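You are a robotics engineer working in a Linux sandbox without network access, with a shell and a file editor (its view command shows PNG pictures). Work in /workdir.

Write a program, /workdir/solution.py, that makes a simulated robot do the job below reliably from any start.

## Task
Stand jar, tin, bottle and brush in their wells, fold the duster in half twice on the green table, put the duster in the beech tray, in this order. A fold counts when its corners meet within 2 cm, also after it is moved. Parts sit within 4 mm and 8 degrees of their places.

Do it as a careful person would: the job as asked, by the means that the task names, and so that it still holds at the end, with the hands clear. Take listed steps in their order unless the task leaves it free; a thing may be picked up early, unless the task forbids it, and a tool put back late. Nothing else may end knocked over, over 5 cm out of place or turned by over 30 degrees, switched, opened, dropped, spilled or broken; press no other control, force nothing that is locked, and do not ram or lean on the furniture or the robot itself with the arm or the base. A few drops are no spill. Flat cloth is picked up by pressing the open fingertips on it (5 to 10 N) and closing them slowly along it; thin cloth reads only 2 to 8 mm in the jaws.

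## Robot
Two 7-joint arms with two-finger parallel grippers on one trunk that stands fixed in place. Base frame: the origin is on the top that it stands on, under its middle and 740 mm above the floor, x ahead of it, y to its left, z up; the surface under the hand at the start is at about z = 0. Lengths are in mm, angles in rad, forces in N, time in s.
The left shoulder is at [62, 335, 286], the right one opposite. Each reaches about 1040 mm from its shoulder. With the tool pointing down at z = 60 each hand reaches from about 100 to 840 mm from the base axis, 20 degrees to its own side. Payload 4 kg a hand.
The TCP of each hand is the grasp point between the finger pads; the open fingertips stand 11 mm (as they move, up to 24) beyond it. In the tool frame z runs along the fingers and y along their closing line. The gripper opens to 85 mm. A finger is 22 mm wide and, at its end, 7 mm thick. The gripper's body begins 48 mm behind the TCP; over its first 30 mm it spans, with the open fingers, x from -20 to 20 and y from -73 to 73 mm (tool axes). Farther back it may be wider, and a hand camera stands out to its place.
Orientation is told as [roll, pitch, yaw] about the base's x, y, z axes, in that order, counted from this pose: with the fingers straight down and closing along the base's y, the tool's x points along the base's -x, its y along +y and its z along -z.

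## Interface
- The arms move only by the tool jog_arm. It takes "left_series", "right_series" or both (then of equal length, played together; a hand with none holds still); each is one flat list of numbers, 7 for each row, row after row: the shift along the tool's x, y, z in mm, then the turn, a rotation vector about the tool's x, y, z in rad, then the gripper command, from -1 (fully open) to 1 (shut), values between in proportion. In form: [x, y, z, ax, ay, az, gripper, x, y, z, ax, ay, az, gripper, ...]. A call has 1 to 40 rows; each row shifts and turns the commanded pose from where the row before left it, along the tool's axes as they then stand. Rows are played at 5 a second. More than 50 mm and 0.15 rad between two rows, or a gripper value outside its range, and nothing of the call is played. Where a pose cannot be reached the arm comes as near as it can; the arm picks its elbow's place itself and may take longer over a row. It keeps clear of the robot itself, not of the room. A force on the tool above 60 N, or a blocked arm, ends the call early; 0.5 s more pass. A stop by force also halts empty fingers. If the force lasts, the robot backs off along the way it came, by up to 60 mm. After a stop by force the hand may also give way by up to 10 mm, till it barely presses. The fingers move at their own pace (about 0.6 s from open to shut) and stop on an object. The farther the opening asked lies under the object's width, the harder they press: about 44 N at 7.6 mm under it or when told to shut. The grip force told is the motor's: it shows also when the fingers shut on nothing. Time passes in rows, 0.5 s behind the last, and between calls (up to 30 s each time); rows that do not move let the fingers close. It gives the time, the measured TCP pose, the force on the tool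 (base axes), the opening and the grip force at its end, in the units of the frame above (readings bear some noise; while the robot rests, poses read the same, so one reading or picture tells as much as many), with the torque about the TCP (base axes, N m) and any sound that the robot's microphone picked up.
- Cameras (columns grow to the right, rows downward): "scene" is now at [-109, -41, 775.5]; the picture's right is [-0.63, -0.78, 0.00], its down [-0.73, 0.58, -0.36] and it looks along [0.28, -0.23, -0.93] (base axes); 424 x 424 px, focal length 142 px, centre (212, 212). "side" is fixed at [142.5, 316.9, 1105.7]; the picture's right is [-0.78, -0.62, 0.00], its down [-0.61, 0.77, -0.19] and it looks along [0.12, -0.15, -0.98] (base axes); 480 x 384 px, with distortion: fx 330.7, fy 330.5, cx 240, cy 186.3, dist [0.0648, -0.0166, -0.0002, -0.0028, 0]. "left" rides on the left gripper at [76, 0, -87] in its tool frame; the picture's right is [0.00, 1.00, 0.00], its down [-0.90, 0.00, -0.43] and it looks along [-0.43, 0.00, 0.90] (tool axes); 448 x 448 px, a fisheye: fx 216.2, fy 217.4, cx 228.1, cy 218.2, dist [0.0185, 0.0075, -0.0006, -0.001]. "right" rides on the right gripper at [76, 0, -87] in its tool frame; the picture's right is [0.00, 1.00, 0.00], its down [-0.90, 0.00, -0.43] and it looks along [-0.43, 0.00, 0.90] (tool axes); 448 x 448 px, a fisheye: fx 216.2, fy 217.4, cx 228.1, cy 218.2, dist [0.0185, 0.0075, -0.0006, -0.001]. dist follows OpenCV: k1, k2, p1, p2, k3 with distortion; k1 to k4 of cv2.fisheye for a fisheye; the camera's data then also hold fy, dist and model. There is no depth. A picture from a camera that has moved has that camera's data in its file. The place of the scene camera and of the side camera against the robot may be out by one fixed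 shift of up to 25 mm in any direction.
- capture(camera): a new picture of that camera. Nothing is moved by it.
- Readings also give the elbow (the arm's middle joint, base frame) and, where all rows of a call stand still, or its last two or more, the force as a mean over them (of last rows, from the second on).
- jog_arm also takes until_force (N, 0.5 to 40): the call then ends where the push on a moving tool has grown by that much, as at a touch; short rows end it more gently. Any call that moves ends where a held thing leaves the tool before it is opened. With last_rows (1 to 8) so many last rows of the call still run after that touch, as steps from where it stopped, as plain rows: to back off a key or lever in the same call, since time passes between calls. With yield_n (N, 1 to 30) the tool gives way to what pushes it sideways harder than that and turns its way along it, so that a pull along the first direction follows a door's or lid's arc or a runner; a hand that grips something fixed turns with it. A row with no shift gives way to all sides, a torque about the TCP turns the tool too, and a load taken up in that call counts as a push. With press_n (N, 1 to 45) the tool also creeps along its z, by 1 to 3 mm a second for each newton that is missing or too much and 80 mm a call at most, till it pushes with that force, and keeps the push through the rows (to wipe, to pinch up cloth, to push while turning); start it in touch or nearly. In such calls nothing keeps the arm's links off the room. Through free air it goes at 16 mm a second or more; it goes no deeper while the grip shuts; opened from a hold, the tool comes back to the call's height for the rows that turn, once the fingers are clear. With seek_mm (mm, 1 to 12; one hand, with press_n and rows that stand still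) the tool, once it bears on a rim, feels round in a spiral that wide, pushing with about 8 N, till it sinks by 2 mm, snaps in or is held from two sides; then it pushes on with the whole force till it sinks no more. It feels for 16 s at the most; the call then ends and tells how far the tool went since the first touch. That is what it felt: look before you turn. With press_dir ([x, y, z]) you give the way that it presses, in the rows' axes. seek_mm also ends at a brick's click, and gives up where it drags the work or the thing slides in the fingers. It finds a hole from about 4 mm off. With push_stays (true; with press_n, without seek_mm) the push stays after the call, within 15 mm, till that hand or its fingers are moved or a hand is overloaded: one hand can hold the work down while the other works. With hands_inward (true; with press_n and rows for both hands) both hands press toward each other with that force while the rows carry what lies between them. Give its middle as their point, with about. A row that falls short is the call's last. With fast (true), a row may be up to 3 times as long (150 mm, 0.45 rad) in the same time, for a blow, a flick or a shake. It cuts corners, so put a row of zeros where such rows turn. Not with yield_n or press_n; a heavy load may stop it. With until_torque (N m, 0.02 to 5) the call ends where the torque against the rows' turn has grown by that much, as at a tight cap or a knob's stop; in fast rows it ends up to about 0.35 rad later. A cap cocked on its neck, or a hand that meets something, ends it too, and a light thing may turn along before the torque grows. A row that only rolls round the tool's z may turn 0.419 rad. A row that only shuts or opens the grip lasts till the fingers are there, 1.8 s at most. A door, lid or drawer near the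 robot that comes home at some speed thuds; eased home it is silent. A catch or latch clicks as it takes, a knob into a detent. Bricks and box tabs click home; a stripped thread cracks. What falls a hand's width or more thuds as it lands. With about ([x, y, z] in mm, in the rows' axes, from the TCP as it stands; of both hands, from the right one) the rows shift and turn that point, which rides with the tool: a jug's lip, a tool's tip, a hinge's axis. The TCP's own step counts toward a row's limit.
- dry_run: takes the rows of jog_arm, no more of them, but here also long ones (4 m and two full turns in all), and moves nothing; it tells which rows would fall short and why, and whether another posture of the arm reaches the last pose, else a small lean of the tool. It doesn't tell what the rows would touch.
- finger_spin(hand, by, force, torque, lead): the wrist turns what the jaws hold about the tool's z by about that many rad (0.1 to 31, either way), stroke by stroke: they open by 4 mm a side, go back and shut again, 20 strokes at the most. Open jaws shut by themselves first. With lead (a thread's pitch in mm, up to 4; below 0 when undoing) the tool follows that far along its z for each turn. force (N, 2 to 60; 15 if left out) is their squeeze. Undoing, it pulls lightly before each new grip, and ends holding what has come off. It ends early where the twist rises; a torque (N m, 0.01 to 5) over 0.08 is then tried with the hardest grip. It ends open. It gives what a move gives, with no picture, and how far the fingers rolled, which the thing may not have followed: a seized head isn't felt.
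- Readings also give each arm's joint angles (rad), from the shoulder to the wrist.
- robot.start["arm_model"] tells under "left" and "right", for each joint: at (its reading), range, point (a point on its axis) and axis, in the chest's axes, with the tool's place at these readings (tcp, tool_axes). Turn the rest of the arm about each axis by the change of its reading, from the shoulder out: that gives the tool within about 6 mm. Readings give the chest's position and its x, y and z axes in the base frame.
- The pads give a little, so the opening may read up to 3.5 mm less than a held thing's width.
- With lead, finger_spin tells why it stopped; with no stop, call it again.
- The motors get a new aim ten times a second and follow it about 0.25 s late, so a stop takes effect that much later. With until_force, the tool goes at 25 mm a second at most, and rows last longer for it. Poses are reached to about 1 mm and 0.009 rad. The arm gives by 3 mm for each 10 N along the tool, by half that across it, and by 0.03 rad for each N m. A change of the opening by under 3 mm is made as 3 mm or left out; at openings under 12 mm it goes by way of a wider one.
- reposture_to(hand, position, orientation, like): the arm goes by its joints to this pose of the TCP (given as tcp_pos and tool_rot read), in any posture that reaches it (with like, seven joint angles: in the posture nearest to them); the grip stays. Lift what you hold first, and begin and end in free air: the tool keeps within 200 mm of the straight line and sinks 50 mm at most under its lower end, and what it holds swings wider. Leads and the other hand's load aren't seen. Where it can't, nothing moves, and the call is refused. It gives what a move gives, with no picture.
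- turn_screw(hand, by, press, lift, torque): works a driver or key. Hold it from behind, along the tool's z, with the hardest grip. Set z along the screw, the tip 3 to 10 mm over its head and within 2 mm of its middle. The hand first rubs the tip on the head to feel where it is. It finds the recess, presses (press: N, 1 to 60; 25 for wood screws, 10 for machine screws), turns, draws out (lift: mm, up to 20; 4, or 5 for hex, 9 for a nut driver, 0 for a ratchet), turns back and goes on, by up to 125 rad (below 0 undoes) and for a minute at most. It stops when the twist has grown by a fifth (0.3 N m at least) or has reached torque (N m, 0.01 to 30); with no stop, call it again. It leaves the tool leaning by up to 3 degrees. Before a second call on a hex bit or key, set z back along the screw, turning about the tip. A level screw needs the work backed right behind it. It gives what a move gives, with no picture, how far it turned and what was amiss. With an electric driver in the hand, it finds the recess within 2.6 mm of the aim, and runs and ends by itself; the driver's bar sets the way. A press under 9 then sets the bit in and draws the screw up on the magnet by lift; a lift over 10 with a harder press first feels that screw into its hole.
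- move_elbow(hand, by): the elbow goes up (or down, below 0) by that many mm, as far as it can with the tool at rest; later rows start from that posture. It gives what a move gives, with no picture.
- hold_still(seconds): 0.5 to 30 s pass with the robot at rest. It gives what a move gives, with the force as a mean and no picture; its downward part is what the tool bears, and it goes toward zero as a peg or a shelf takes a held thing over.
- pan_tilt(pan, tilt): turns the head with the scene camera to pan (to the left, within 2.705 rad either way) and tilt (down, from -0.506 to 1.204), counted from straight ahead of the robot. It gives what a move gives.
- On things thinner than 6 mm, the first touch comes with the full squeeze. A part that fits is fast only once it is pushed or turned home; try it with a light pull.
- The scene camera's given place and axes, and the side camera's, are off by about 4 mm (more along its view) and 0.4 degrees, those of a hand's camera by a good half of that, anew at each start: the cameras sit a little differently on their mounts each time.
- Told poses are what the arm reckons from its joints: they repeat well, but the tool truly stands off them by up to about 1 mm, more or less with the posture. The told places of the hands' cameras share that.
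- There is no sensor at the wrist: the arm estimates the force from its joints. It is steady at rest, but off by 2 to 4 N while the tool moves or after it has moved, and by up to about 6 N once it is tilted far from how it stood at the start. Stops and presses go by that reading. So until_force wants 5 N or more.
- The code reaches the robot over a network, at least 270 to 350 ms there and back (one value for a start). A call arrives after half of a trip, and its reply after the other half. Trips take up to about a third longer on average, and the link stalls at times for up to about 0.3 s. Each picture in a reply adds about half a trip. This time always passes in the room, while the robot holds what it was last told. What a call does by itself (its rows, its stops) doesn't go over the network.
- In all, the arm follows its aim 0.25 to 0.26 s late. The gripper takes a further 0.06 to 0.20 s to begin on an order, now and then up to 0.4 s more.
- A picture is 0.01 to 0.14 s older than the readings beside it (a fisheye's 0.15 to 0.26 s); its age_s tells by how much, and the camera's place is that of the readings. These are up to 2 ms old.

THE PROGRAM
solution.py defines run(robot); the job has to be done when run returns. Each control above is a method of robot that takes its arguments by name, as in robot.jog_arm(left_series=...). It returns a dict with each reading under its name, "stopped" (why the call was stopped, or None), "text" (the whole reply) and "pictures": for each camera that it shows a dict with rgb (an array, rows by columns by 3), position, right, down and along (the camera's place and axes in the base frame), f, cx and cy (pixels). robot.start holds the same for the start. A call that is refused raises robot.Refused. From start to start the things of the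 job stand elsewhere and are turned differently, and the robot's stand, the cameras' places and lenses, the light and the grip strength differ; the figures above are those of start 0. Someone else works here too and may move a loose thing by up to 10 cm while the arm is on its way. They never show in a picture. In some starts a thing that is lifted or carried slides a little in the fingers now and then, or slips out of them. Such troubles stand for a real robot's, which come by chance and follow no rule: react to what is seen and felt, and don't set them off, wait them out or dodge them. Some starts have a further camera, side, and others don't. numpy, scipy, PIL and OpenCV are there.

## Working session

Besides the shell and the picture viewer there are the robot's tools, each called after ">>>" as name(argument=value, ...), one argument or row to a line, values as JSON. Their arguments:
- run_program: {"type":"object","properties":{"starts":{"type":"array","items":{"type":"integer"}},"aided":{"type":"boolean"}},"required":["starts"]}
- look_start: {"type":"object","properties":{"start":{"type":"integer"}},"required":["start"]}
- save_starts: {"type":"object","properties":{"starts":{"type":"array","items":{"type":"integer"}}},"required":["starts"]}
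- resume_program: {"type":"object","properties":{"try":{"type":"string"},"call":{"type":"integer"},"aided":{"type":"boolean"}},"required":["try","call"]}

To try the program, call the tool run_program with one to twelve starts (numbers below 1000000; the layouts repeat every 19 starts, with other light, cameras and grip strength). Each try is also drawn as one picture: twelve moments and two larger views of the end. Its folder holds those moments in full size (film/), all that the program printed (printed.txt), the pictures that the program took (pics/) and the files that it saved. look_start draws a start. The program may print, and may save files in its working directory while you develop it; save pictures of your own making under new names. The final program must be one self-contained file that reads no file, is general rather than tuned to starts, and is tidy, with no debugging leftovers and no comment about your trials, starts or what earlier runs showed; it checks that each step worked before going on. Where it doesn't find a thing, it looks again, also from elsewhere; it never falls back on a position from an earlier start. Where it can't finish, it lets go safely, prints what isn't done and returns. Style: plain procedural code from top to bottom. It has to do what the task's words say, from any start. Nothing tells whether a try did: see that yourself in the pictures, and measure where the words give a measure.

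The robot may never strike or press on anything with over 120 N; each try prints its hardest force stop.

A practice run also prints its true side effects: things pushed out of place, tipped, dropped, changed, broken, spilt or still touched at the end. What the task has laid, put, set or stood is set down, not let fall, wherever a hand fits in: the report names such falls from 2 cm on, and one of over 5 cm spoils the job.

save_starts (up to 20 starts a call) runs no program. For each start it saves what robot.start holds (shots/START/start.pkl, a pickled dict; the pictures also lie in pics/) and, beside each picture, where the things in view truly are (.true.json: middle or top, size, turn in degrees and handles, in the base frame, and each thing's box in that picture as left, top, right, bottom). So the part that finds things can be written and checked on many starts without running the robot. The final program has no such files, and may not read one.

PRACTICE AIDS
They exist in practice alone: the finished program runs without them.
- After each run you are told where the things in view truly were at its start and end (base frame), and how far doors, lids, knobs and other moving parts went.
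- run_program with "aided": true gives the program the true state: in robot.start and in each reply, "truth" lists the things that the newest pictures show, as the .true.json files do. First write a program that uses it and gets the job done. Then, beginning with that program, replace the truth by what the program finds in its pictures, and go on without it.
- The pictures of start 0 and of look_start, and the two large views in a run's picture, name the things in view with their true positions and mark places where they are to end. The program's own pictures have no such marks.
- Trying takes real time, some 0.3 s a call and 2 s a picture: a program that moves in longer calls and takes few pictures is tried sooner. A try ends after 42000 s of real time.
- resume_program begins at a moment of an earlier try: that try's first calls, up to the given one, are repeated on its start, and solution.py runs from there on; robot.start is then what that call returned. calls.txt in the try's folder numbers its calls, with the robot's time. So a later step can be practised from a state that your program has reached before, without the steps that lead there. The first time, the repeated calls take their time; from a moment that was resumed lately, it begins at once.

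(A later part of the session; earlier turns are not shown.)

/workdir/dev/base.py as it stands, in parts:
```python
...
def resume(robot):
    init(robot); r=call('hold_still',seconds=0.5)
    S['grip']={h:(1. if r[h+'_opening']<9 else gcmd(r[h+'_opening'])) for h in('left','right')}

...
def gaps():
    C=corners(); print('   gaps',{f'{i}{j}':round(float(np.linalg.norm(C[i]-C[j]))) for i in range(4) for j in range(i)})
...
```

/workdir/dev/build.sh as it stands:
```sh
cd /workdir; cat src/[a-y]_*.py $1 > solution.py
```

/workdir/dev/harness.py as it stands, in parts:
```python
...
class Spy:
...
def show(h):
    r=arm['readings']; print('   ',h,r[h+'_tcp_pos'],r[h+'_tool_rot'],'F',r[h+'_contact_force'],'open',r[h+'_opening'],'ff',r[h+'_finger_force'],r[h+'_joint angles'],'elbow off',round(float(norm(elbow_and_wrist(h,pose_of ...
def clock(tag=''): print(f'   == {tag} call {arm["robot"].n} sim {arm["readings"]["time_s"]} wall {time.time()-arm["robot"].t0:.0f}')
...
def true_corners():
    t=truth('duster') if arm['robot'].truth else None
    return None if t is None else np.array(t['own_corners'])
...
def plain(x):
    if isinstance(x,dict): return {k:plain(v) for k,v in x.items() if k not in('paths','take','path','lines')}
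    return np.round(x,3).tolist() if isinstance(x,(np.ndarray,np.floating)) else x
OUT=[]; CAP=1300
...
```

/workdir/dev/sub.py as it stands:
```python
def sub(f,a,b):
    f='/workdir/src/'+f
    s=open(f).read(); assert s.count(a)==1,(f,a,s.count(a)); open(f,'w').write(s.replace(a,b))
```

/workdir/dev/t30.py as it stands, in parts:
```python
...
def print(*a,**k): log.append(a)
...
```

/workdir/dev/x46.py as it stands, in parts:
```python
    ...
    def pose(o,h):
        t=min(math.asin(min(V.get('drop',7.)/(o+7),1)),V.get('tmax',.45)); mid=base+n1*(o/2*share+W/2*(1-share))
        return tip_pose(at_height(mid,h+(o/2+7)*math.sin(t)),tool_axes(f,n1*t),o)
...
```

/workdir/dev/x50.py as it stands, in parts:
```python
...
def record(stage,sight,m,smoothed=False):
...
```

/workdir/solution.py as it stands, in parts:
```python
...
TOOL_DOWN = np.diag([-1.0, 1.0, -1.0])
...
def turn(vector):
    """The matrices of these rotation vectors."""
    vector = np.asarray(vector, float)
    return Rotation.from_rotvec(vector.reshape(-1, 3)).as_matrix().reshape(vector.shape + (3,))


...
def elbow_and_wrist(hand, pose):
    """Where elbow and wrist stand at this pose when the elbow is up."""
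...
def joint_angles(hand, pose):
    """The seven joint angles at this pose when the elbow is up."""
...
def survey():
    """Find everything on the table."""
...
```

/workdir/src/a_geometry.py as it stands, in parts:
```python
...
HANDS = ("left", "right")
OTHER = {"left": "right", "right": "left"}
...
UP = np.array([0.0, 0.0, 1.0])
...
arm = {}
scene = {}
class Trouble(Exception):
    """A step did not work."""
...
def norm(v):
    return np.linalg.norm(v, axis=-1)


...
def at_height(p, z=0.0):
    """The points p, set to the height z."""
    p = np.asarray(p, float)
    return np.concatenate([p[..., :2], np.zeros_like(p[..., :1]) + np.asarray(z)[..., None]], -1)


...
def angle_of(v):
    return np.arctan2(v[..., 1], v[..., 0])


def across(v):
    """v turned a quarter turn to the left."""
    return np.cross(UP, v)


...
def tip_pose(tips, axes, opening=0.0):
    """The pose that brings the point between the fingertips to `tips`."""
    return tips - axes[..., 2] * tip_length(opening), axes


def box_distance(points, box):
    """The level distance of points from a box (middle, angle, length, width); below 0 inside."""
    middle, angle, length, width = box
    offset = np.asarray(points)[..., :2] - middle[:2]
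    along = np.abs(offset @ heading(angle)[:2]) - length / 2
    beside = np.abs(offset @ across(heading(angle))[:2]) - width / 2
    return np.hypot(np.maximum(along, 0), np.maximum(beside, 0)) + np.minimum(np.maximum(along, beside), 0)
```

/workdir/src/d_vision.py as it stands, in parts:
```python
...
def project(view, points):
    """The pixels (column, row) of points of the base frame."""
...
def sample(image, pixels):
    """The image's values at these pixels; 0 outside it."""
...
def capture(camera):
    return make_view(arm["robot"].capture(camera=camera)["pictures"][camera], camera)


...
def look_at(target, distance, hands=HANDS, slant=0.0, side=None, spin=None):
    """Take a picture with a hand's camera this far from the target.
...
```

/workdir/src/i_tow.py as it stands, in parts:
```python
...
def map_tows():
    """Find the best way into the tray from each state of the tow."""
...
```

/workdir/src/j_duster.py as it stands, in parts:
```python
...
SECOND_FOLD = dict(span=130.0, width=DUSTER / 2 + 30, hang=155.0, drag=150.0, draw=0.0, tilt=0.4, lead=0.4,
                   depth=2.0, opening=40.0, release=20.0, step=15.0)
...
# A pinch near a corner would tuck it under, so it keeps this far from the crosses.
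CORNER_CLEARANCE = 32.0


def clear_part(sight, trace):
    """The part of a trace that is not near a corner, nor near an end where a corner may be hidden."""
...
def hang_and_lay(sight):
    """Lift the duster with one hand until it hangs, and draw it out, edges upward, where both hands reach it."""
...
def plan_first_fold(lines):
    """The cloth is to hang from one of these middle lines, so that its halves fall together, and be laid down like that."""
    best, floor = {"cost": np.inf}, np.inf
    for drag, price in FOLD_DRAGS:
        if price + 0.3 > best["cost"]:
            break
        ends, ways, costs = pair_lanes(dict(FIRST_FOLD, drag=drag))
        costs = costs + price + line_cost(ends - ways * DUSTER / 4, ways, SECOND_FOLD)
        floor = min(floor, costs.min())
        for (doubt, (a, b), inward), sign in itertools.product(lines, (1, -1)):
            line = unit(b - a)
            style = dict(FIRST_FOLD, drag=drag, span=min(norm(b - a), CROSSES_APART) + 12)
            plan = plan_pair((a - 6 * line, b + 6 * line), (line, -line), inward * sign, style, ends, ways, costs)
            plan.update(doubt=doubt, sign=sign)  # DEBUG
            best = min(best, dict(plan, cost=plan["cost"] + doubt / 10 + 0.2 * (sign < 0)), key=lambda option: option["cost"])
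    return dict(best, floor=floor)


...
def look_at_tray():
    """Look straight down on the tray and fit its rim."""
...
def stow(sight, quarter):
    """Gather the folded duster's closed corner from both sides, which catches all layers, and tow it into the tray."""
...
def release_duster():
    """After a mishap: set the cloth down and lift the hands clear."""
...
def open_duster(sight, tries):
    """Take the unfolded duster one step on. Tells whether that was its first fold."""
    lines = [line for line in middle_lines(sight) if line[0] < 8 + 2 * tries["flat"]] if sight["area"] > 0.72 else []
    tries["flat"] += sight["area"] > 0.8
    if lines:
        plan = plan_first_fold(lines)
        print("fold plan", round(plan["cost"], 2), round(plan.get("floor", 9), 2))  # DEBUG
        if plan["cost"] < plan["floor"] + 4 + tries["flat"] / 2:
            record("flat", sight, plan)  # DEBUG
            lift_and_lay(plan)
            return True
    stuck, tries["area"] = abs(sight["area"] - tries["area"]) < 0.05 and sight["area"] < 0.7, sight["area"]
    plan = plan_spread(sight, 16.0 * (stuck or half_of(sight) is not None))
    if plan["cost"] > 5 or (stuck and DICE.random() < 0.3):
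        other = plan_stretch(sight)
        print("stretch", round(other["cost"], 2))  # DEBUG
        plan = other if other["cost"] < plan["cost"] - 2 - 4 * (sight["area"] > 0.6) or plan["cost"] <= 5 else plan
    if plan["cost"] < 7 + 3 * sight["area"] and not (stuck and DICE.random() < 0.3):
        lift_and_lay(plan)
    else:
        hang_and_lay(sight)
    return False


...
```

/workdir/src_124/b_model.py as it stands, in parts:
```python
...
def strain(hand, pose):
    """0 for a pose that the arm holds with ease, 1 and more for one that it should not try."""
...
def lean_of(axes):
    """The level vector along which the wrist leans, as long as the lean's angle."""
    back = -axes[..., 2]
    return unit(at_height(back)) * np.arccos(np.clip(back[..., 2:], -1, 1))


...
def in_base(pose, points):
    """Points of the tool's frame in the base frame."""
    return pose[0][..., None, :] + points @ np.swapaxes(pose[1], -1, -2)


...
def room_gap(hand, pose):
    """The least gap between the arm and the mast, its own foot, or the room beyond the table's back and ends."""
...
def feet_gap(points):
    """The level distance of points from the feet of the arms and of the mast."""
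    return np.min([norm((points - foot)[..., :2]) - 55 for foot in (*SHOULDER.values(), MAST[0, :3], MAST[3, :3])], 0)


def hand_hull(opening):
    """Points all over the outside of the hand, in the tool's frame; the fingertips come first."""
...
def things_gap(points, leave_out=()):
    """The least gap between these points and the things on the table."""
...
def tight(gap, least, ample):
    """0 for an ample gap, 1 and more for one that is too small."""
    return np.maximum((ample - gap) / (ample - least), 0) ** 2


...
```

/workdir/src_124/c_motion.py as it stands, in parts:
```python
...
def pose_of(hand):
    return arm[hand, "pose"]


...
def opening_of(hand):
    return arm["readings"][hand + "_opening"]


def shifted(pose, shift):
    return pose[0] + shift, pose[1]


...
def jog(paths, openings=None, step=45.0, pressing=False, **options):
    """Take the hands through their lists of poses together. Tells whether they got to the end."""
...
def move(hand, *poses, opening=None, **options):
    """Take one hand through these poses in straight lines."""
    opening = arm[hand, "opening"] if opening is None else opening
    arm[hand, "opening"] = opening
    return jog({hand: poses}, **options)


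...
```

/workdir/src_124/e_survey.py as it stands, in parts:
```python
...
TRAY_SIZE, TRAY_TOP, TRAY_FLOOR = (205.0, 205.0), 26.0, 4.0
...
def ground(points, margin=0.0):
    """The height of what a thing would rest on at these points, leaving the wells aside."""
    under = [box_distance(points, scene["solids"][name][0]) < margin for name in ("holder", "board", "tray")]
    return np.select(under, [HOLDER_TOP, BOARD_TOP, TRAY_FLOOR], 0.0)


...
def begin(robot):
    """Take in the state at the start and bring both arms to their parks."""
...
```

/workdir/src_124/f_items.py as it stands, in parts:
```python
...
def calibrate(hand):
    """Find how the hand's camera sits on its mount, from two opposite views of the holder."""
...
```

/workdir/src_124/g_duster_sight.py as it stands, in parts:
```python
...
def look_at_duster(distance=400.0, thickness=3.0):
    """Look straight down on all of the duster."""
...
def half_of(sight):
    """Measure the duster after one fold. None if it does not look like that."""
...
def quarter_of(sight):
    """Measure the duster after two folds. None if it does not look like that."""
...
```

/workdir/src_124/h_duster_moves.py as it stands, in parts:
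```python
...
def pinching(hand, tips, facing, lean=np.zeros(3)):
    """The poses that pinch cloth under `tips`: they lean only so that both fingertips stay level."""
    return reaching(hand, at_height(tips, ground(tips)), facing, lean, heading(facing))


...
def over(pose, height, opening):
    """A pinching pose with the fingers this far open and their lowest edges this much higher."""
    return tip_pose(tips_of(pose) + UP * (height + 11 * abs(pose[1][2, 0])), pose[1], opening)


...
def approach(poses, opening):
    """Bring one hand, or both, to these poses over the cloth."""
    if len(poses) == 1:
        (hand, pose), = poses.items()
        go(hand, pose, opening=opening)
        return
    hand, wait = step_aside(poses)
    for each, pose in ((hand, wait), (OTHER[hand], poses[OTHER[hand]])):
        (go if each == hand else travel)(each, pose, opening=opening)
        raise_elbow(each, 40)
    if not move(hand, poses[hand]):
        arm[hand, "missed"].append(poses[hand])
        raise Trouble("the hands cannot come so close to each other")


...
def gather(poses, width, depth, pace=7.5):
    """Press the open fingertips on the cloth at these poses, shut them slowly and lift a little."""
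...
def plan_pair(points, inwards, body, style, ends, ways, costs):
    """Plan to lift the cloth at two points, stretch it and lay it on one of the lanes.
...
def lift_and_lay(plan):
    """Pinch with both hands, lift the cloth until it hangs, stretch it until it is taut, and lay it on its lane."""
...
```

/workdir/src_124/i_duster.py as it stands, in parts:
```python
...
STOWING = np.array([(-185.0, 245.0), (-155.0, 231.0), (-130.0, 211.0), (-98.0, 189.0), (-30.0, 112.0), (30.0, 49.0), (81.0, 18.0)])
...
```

View /workdir/out/t.png

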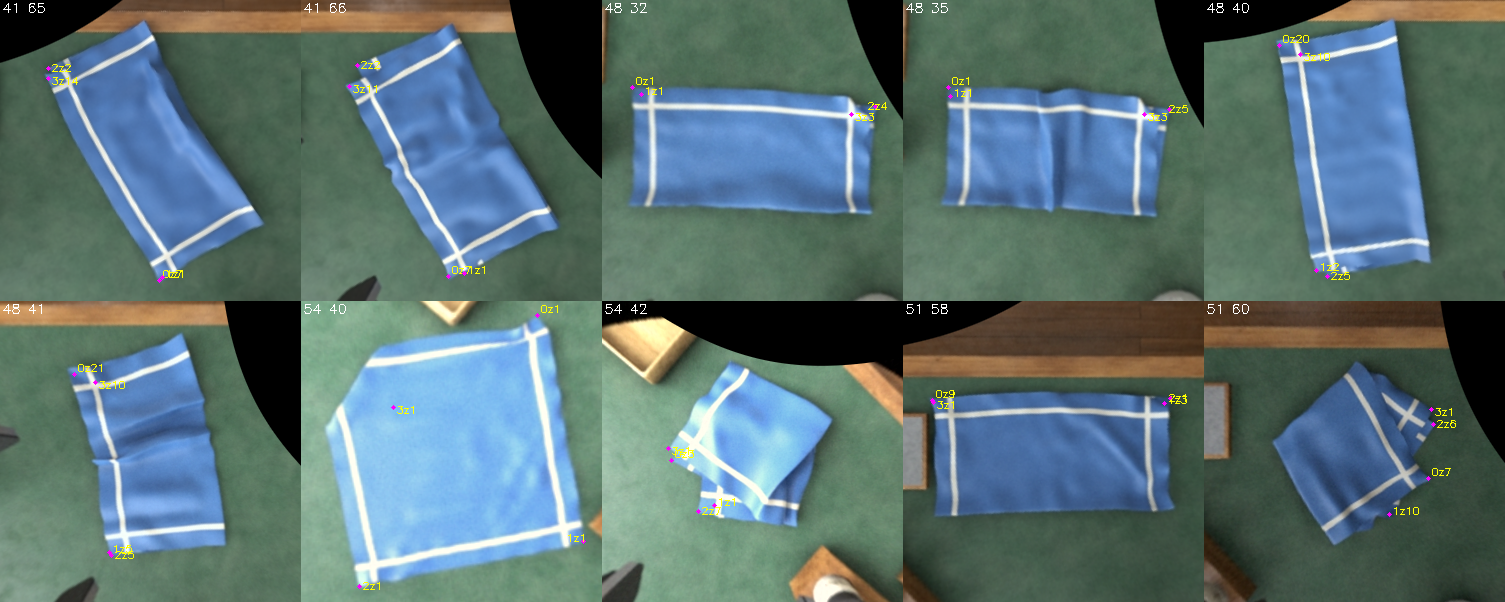

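```bash
cd /workdir; cp -r src src_128; python3 - <<'E'
exec(open('/workdir/dev/sub.py').read())
sub('h_duster_moves.py','''        arm[hand, "missed"].append(poses[hand])
        raise Trouble("the hands cannot come so close to each other")''','''        arm[hand, "missed"] += [poses[hand], shifted(poses[hand], -UP * 90)]
        raise Trouble("the hands cannot come so close to each other")''')
sub('j_duster.py','''    stuck, tries["area"] = abs''','''    if sight["area"] < 0.34 and (quarter_of(sight) or ground(sight["box"][0]) == TRAY_FLOOR):
        hang_and_lay(sight)
        return False
    stuck, tries["area"] = abs''')
sub('j_duster.py','''            plan = plan_pair((a - 6 * line, b + 6 * line), (line, -line), inward * sign, style, ends, ways, costs)''',
'''            points = np.array([a - 6 * line, b + 6 * line]) + inward * sign * LEDGE / 2
            plan = plan_pair(points, (line, -line), inward * sign, style, ends, ways, costs)''')
sub('j_duster.py','''CORNER_CLEARANCE = 32.0
''','''CORNER_CLEARANCE = 32.0
# After the first fold the lower layer is to stick out by this much, so that the fingertips can bear on it.
LEDGE = 9.0
''')
E
cat > dev/x51.py <<'E'
import random
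RNG=random.Random()
class Redo(BaseException): pass
def rel_c(way,origin):
    C=true_corners()
    return None if C is None else np.c_[(C-origin)@way,(C-origin)@across(way),C[:,2]].round().astype(int).tolist()
def g3(C): C=np.array(C); return round(max(norm(a-b) for a in C for b in C))
def lying_cost(points, stays=True):
    tall = np.min([box_distance(points, box) for name,(box,_) in scene["solids"].items() if name not in ("duster","board")], 0)
    uneven = (0.5 * tight(-box_distance(points, scene["table"]), -15, 35)
              + 0.6 * np.minimum(tight(box_distance(points, scene["solids"]["board"][0]), -10, 20), 1.5))
    costs = tight(tall, 0, 35) + tight(feet_gap(points), -5, 30) + np.where(stays, uneven, np.minimum(uneven / 3, 0.4))
    return costs.max(-1) + costs.mean(-1)
def state(tag,D,s,out):
    q=quarter_of(s); C=true_corners(); m=at_height(C.mean(0))
    E=dict(tag=tag,v=arm['robot'].k,area=round(s['area'],3),C=rel_c(out,m),out=out.tolist(),q=plain(q),t=arm['readings']['time_s'],call=arm['robot'].n); D['states'].append(E)
    reach=s['outline']@out; tip=s['outline'][reach>reach.max()-6].mean(0)
    try:
        look_at(tip-out*20+UP*(5+ground(tip)),135); E['close']=arm['robot'].k
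        look_at(tip-out*10+UP*(5+ground(tip)),150,slant=.75,side=angle_of(out)); E['front']=arm['robot'].k
    except Trouble: pass
    OUT.append(f'{tag}{g3(E["C"])}'); return g3(E['C'])
def square(s,out,bites=(20,16,12)):
    reach,aside=s['outline']@out,s['outline']@across(out)
    for bite in bites:
        tip=aside[reach>reach.max()-bite]
        point=out*(reach.max()-bite+11)+across(out)*(tip.min()+tip.max())/2; W=min(np.ptp(tip)+10,84.); opts=[]
        for hand,spin in itertools.product(HANDS,(0,np.pi)):
            P=pinching(hand,point,angle_of(out)+spin); P=tip_pose(at_height(point,ground(s['box'][0])),P[1])
            gap=things_gap(in_base(over(P,-2,W),hand_hull(W)),('duster','board'))
            opts.append((strain(hand,P)+tight(room_gap(hand,P),10,50)+3*norm(lean_of(P[1]))**2+9*(gap<1),hand,P))
        c,hand,P=min(opts,key=lambda o:o[0])
        if c<2: break
    else: return None
    approach({hand:over(P,90,W)},W); move(hand,over(P,35,W)); 
    if not jog({hand:[over(P,-4,W)]},pressing=True,until_force=20) and pose_of(hand)[0][2]>over(P,8,W)[0][2]:
        move(hand,over(P,100,W)); return dict(W=round(W),bite=bite,hit=True)
    os_=[*np.arange(W,8,-4.),8,8,8]
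    jog({hand:[over(P,-4,o) for o in os_]},{hand:os_},pressing=True)
    jog({hand:[over(P,h,W) for h in (2,4,4,12,40,100)]},{hand:[W]*6})
    return dict(W=round(W),bite=bite,lean=round(float(norm(lean_of(P[1]))),2))
def hem_edge(half):
    view=look_at(half['hem']+UP*2,150); inward=half['inward']; s=np.arange(-15,45,.5)
    P=at_height(half['hem']+inward*s[:,None]+across(inward)*np.linspace(-22,22,23)[:,None,None],2.)
    px=project(view,P); blue=sample(view['blue'],px).mean(0); red=sample(view['rgb'],px)[...,0].mean(0)
    edge=s[0]+.5*np.sum(1-blue[s<8]/np.median(blue[(s>6)&(s<14)]))
    w=np.maximum(red-(red[s>10].max()+np.median(red[s>10]))/2,0)*(s>10); stripe=w@s/w.sum()
    return edge,stripe
def plan_second_fold(half):
    V=dict(c=RNG.choice((1.5,4.,6.5)),tilt=RNG.choice((.4,.55)),W=RNG.choice((38.,48.)))
    C=true_corners(); v=arm['robot'].k; edge,stripe=hem_edge(half)
    SECOND_FOLD.update(opening=V['W'],tilt=V['tilt'])
    hem=half['hem']+half['inward']*(edge+V['c']+11*math.cos(V['tilt']))
    plan=_psf(dict(half,hem=hem-half['inward']*17.5,fold=half['fold']-half['inward']*3))
    arm['fold2']=dict(V=V,v=v,edge=edge,ledge=stripe-edge-24,C=rel_c(half['inward'],half['hem']),half=plain(half),cost=float(plan['cost']),drag=plan.get('drag'),call=arm['robot'].n,L=LEDGE,G=[])
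    arm['half']=half
    return plan
def gathered(hand):
    capture('scene'); F=arm['fold2']; half=arm['half']; C=rel_c(half['inward'],half['hem'])
    F['G'].append(dict(C=C,open=[opening_of(hand),opening_of(OTHER[hand])],tilt=float(-lean_of(pose_of(hand)[1])@half['inward'])))
    if C is None: return 99
    H=np.array(F['C']); d=np.abs(H[:,1])-np.abs(np.array(C)[:,1])
    lower=[min((i for i in range(4) if np.sign(H[i,1])==sg),key=lambda i:H[i,2]) for sg in (-1,1)]
    F['G'][-1].update(lower=int(d[lower].sum()),upper=int(d.sum()-d[lower].sum())); return d[lower].sum()
def catch_both_layers(plan):
    hand,width=plan['first'],plan['opening']; pose=plan['take'][hand]; inward=arm['half']['inward']
    capture(hand); arm['fold2']['vg']=arm['robot'].k
    for bite in (-3.,4.):
        if gathered(hand)>12: return
        move(hand,over(pose,4,0.0)); jog({hand:[over(pose,h,width) for h in (4,4,4,12)]},{hand:[width]*4})
        gather({hand:shifted(pose,inward*bite)},width,plan['depth'])
    gathered(hand)
def stage2(sight):
    global TOW_HEIGHT,TOW_LENGTH
    m=quarter_of(sight); D=dict(f=arm.get('fold2'),states=[],way=arm['plan']['way'].tolist())
    try:
        if m is None: OUT.append('x'+str(max(gaps()))); D['C']=true_corners().tolist(); D['v']=arm['robot'].k; return
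        out=-m['closed']; g=state('q',D,sight,out)
        if g>45: return
        for n in range(2):
            if g<19: break
            V=square(sight,out)
            if V is None: break
            sight=look_at_duster(240.,6.); g=state('s',D,sight,out); D['states'][-1]['V']=V
        if g<26:
            TOW_HEIGHT,TOW_LENGTH=RNG.choice(((85.,145.),(60.,165.))); STOWING[:,1]=(85,72,52,34,16) if TOW_HEIGHT>70 else (60,56,45,32,16); STOWING[-1,0]=96
            look_at_tray(); stow(sight,m); p=arm['plan']; D['tow']=dict(h=TOW_HEIGHT,cost=float(p['cost']),lifted=arm['lifted'],n=len(p['path'][0]))
            out=-p['way']; D['tray']=plain(dict(m=scene['solids']['tray'][0][0],way=p['way']))
            sight=look_at_duster(240.,6.); g=state('t',D,sight,out)
            for n in range(2):
                if g<18 or g>50: break
                V=square(sight,out)
                if V is None: OUT.append('noroom'); break
                sight=look_at_duster(240.,6.); g=state('u',D,sight,out); D['states'][-1]['V']=V
    finally: open('stow.jsonl','a').write(json.dumps(D,default=float)+'\n')
_psf=globals().pop('_psf0')
def fold_and_stow():
    global LEDGE
    folds,tries=0,dict(flat=0,area=0.)
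    while True:
        try:
            sight=look_at_duster(*[(400.,2.),(320.,4.)][folds]); half=half_of(sight) if folds else None
            record(folds,sight,half)
            if half and sorted(gaps())[1]<25:
                map_tows(); plan=plan_second_fold(half); folds,tries=0,dict(flat=0,area=0.)
                if plan['cost']>12: continue
                try: lift_and_lay(plan)
                except Trouble:
                    open('stow.jsonl','a').write(json.dumps(dict(f=arm['fold2'],states=[],lifted=arm.get('lifted')),default=float)+'\n'); OUT.append('miss'); raise
                sight=look_at_duster(240.,6.); stage2(sight)
            elif folds: folds,tries=0,dict(flat=0,area=0.)
            else:
                LEDGE=RNG.choice((8.,13.))
                if open_duster(sight,tries): folds=1; open('ledge.jsonl','a').write(json.dumps([arm['robot'].k,LEDGE])+'\n')
        except Trouble as trouble:
            print(f'Looking again: {trouble}.'); release_duster()
CAP=950
def run(robot):
    spy=Spy(robot); spy.quiet=True
    try:
        if robot.start['time_s']>5:
            spy=resume(robot,'096_start15',RESUME_K); spy.quiet=True
        else:
            begin(spy)
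            for h in HANDS: calibrate(h)
        fold_and_stow()
    except Trouble as t: print('TROUBLE',t)
    except Enough: OUT.append('cap')
    except Exception: print('TROUBLE',traceback.format_exc()[-600:])
    print('!',' '.join(OUT))
E
sed -i '1i _psf0=plan_second_fold' dev/x51.py; grep -n "def calibrate" -A32 src/f_items.py; grep -n "def begin" -A16 src/e_survey.py; cat dev/lib.py | head -40; grep -n "def half_state" -A10 dev/x*.py | head -14
```

```text
23:def calibrate(hand):
24-    """Find how the hand's camera sits on its mount, from two opposite views of the holder."""
25-    if (hand, "mount") in scene:
26-        return
27-    looks = [look_at_holder(hand, spin) for spin in (-1.4, 1.4)]
28-    terms = [np.c_[view["tool"], -np.eye(3, 2)] for view, _, _ in looks] + [0.05 * np.eye(3, 5)]
29-    targets = [UP * HOLDER_TOP - found for _, found, _ in looks] + [np.zeros(3)]
30-    solution = np.linalg.lstsq(np.concatenate(terms), np.concatenate(targets), rcond=None)[0]
31-    print("mount", hand, solution.round(1))  # DEBUG
32-    if norm(solution[:3]) > 12:
33-        raise Trouble("the two views of the holder do not agree")
34-    scene[hand, "mount"] = solution[:3]
35-    move_holder(solution[3:], looks[0][2] + wrap(looks[1][2] - looks[0][2]) / 2)
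36-
37-
38-def item_hull(name, grip):
39-    """Points round the thing in the tool's frame, when it is held with this grip."""
40-    points = [circle_edges(UP * z, UP, RADIUS[name])[::3, 0] for z in (0, HEIGHT[name] / 2, HEIGHT[name])]
41-    return (np.concatenate(points) - grip[0]) @ grip[1]
42-
43-
44-def lying_frames(axes, sign):
45-    """The frames of a lying thing: x up or down, z toward its top."""
46-    return np.stack([sign * UP + 0 * axes, sign * np.cross(axes, UP), axes], -1)
47-
48-
49-def grips_of(name, leans):
50-    """Ways to take the thing as it is: the tool's pose in the thing's own frame, the frames it may count in, a cost."""
51-    axis, radius = scene[name][1], RADIUS[name]
52-    if axis[2] > 0.5:
53-        return [(tip_pose(UP * (27 + 11 * abs(pitch)), tool_axes(0.0, (pitch, 0, 0)), 2 * radius), UPRIGHT, 2 * abs(pitch))
54-                for pitch in (0.0, -0.2, 0.2, -0.4, 0.4)]
55-    return [(tip_pose(np.array([-sign * (radius - spare - 11 * math.sin(abs(lean))), 0, 0.43 * HEIGHT[name]]),
248:def begin(robot):
249-    """Take in the state at the start and bring both arms to their parks."""
250-    arm.clear()
251-    scene.clear()
252-    arm["robot"], scene["solids"] = robot, {}
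253-    note(robot.start)
254-    for hand in HANDS:
255-        arm[hand, "opening"], arm[hand, "load"], arm[hand, "missed"] = 85.0, NO_LOAD, []
256-    views = [make_view(picture, camera) for camera, picture in robot.start["pictures"].items() if camera != "side"]
257-    find_table(views, np.radians(np.arange(0, 180, 1.5)))
258-    choose_parks()
259-    for hand in sorted(HANDS, key=lambda h: -SIDE[h] * pose_of(h)[0][1]):
260-        reposture(hand, scene["park"][hand])
import glob,pickle,sys,json,os,time
sys.path.insert(0,'/workdir/dev')
for _f in sorted(glob.glob('/workdir/src/[a-y]_*.py')): exec(compile(open(_f).read(),_f,'exec'))
from layouts import load
def start_views(i):
    s=pickle.load(open(f'/workdir/shots/{i}/start.pkl','rb')); note(s)
    return {c:make_view(p,c) for c,p in s['pictures'].items()}
def bgr(im): return np.clip(im,0,255).astype(np.uint8)[...,::-1].copy()
def sheet(ims,n,out='/workdir/out/t.png',scale=1):
    H=max(i.shape[0] for i in ims); W=max(i.shape[1] for i in ims)
    ims=[cv2.copyMakeBorder(i,0,H-i.shape[0],0,W-i.shape[1],0) for i in ims]
    while len(ims)%n: ims.append(ims[0]*0)
    im=np.vstack([np.hstack(ims[k:k+n]) for k in range(0,len(ims),n)])
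    cv2.imwrite(out,cv2.resize(im,None,fx=scale,fy=scale,interpolation=cv2.INTER_AREA if scale<1 else cv2.INTER_CUBIC))
def pkl(path):
    d=pickle.load(open(path,'rb')); note(d['readings']); scene.update(d['scene']); v=make_view(d['picture'],d['camera']); v['truth']=d.get('truth'); return v
def run_views(run,ks=None):
    fs=sorted(glob.glob(f'/workdir/runs/{run}/v*.pkl'))
    return [pkl(f) for k,f in enumerate(fs,1) if ks is None or k in ks]
_h=open('/workdir/dev/harness.py').read(); exec(_h[_h.index('def draw_sight'):_h.index('# end of shared') if '# end of shared' in _h else None])
def duster_truth(v):
    T=v['truth']; T=T['things'] if isinstance(T,dict) else T
    return [t for t in T if t['name']=='duster'][0]
def old_sight(run,k):
    v=pkl(f'/workdir/runs/{run}/v{k:03d}.pkl'); t=duster_truth(v)
    return read_duster(v,at_height(np.array(t['centre']))),np.array(t['own_corners'])
dev/xf.py:24:def half_state(robot):
dev/xf.py-25-    t=robot.start['time_s']
dev/xf.py-26-    for f in __import__('glob').glob('/workdir/runs/*/rec.jsonl'):
dev/xf.py-27-        for l in open(f):
dev/xf.py-28-            r=json.loads(l)
dev/xf.py-29-            if abs(r['t']-t)<.8 and r['C'] and r['stage']==1: run,v=f.split('/')[3],r['v']
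dev/xf.py-30-    spy=resume(robot,run,v); spy.quiet=True
dev/xf.py-31-    s=look_at_duster(320.,4.); return s,half_of(s)
dev/xf.py-32-def diag(tag,out,origin=None,look=False):
dev/xf.py-33-    if look: capture('scene')
dev/xf.py-34-    C=true_corners(); m=C.mean(0)*[1,1,0] if origin is None else origin*[1,1,0]; a=across(out)
```

```bash
cd /workdir; sed -n 260,275p src/e_survey.py; grep -n "def capture" -A12 src/d_vision.py; cat > dev/fake.py <<'E'
# a kinematic stand-in for the robot, to catch slips in the code before a long run
import pickle,sys,os,glob
os.makedirs('/tmp/fake',exist_ok=True); os.chdir('/tmp/fake')
exec(compile(open('/workdir/solution.py').read(),'solution','exec'))
class Fake:
    class Refused(Exception): pass
    def __init__(s,run,k):
        s.run=run; s.load(k); s.start=dict(s.d['readings'],truth=s.d['truth'],pictures={}); s.r=dict(s.start); s.cloth=4.
        s.pose={h:(np.array(s.r[h+'_tcp_pos'],float),Rotation.from_euler('xyz',s.r[h+'_tool_rot']).as_matrix()@TOOL_DOWN) for h in HANDS}
    def load(s,k): s.d=pickle.load(open(f'/workdir/runs/{s.run}/v{k:03d}.pkl','rb'))
    def reply(s,dt):
        s.r=dict(s.r,time_s=s.r['time_s']+dt+.9,stopped=None,text='',truth=s.d['truth'])
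        for h in HANDS:
            p,a=s.pose[h]; s.r[h+'_tcp_pos']=p.tolist(); s.r[h+'_tool_rot']=Rotation.from_matrix(a@TOOL_DOWN).as_euler('xyz').tolist()
            s.r[h+'_joint angles']=joint_angles(h,(p,a)).tolist(); s.r[h+'_elbow']=elbow_and_wrist(h,(p,a))[0].tolist()
        return s.r
    def jog_arm(s,left_series=None,right_series=None,**k):
        n=0
        for h,rows in (('left',left_series),('right',right_series)):
            if rows:
                R=np.reshape(rows,(-1,7)); n=len(R); p,a=s.pose[h]; assert n<=40 and norm(R[:,:3]).max()<=50 and norm(R[:,3:6]).max()<=.15
                for r in R: p=p+a@r[:3]; a=a@turn(r[3:6])
                s.pose[h]=p,a; s.r[h+'_opening']=max(42.5*(1-R[-1,6]),s.cloth)
        return s.reply(n*.2)
    def move_elbow(s,**k): return s.reply(1)
    def hold_still(s,seconds): return s.reply(seconds)
    def reposture_to(s,hand,position,orientation,like):
        s.pose[hand]=np.array(position),Rotation.from_euler('xyz',orientation).as_matrix()@TOOL_DOWN; return s.reply(4)
    def capture(s,camera): return dict(s.reply(0),pictures={camera:s.d['picture']})
def fake(run,k):
    r=Fake(run,k); spy=resume(r,run,k); spy.quiet=True; return r
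E
sh dev/build.sh "dev/harness.py dev/x51.py"; cat > /tmp/f1.py <<'E'
exec(open('/workdir/dev/fake.py').read())
r=fake('128_start40',34)
s=look_at_duster(320.,4.); h=half_of(s); builtins.print(h and h['hems'])
map_tows(); p=plan_second_fold(h); builtins.print(p['cost'],arm['fold2']['edge'],arm['fold2']['ledge']); lift_and_lay(p); builtins.print(arm['fold2']['G'])
r.load(41); s=look_at_duster(240.,6.)
_g=g3
def g3(C): return 22
look_at_tray=lambda:None
stage2(s); builtins.print(OUT, open('stow.jsonl').read()[-300:])
E
grep "^sight" runs/128_start40/log.txt | cut -c1-34 | tr '\n' ';'; python3 /tmp/f1.py 2>&1 | tail -12
```

```text
        reposture(hand, scene["park"][hand])
78:def capture(camera):
79-    return make_view(arm["robot"].capture(camera=camera)["pictures"][camera], camera)
80-
81-
82-def above(value, limit, softness):
83-    """A soft step from 0 to 1 where the value passes the limit."""
84-    return 0.5 + 0.5 * np.tanh((value - limit) / softness)
85-
86-
87-def colours_of(rgb):
88-    """For each colour that matters here, how surely (0 to 1) each pixel shows it."""
89-    red, light, blue = np.moveaxis(np.log(rgb + 6), -1, 0)
90-    red, blue = red - light, blue - light
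sight v031 t=260 area 0.16 whole T;sight v033 t=326 area 0.54 whole T;sight v034 t=390 area 0.94 whole T;sight v035 t=458 area 0.91 whole T;sight v036 t=512 area 0.51 whole T;sight v037 t=613 area 0.28 whole T;sight v039 t=634 area 0.27 whole T;sight v041 t=653 area 0.27 whole T;sight v046 t=719 area 0.29 whole T;sight v048 t=725 area 0.29 whole T;sight v049 t=805 area 0.28 whole T;sight v050 t=874 area 0.45 whole T;sight v051 t=944 area 0.49 whole T;sight v052 t=1035 area 0.76 whole ;sight v053 t=1108 area 0.95 whole ;sight v054 t=1171 area 0.52 whole ;sight v055 t=1244 area 0.27 whole ;sight v057 t=1290 area 0.27 whole ;sight v062 t=1349 area 0.27 whole ;sight v064 t=1356 area 0.27 whole ;None
Traceback (most recent call last):
  File "/tmp/f1.py", line 4, in <module>
    map_tows(); p=plan_second_fold(h); builtins.print(p['cost'],arm['fold2']['edge'],arm['fold2']['ledge']); lift_and_lay(p); builtins.print(arm['fold2']['G'])
                  ~~~~~~~~~~~~~~~~^^^
  File "solution", line 2411, in plan_second_fold
  File "solution", line 2403, in hem_edge
TypeError: 'NoneType' object is not subscriptable
```

```bash
cd /workdir; grep -n "def stand_in_wells" -A32 src/f_items.py; sed -i 's/,34)/,36)/' /tmp/f1.py; python3 /tmp/f1.py 2>&1 | tail -12 | cut -c1-600
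```

```text
298:def stand_in_wells():
299-    """Stand the four things in their wells, in their order."""
300-    failures = 0
301-    for _ in range(24):
302-        try:
303-            if not scene.get("surveyed"):
304-                survey()
305-                scene["surveyed"] = True
306-            waiting = [name for name in BANDS if not in_well(name)]
307-            if not waiting:
308-                return
309-            move_item(waiting[0])
310-        except Trouble as trouble:
311-            failures, scene["surveyed"] = failures + 1, False
312-            print(f"Looking again: {trouble}.")
313-            free_hands()
314-            if failures > 8:
315-                break
316-    raise Trouble("not all four things could be stood in their wells")
[24.256697 29.46875  29.690989]
2.483005303070499 -4.730635643005371 1.9082056449976044
[{'C': [[6, -159, 5], [12, -159, 1], [-1, 157, 1], [3, 150, 3]], 'open': [4.0, 4.0], 'tilt': 0.5499180414155692, 'lower': 0, 'upper': 0}, {'C': [[6, -159, 5], [12, -159, 1], [-1, 157, 1], [3, 150, 3]], 'open': [4.0, 4.0], 'tilt': 0.5499180414155679, 'lower': 0, 'upper': 0}, {'C': [[6, -159, 5], [12, -159, 1], [-1, 157, 1], [3, 150, 3]], 'open': [4.0, 4.0], 'tilt': 0.5499180414155679, 'lower': 0, 'upper': 0}]
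['q22', 's22', 's22', 't22', 'u22', 'u22']  "t": 816.2999999999978, "call": 118, "close": 32, "front": 33, "V": {"W": 59, "bite": 20, "lean": 0.0}}], "way": [-0.3420201433256687, 0.9396926207859084, 0.0], "tow": {"h": 60.0, "cost": 4.216726982451726, "lifted": [4.0], "n": 31}, "tray": {"m": [419.0, 542.0, 0.0], "way": [-0.574, 0.819, 0.0]}}
```

```bash
cd /workdir; python3 - <<'E'
s=open('dev/x51.py').read()
s=s.replace("            begin(spy)\n","            begin(spy); survey()\n")
open('dev/x51.py','w').write(s)
E
sh dev/build.sh "dev/harness.py dev/x51.py"; python3 -m py_compile solution.py
```

```text
(no output)
```

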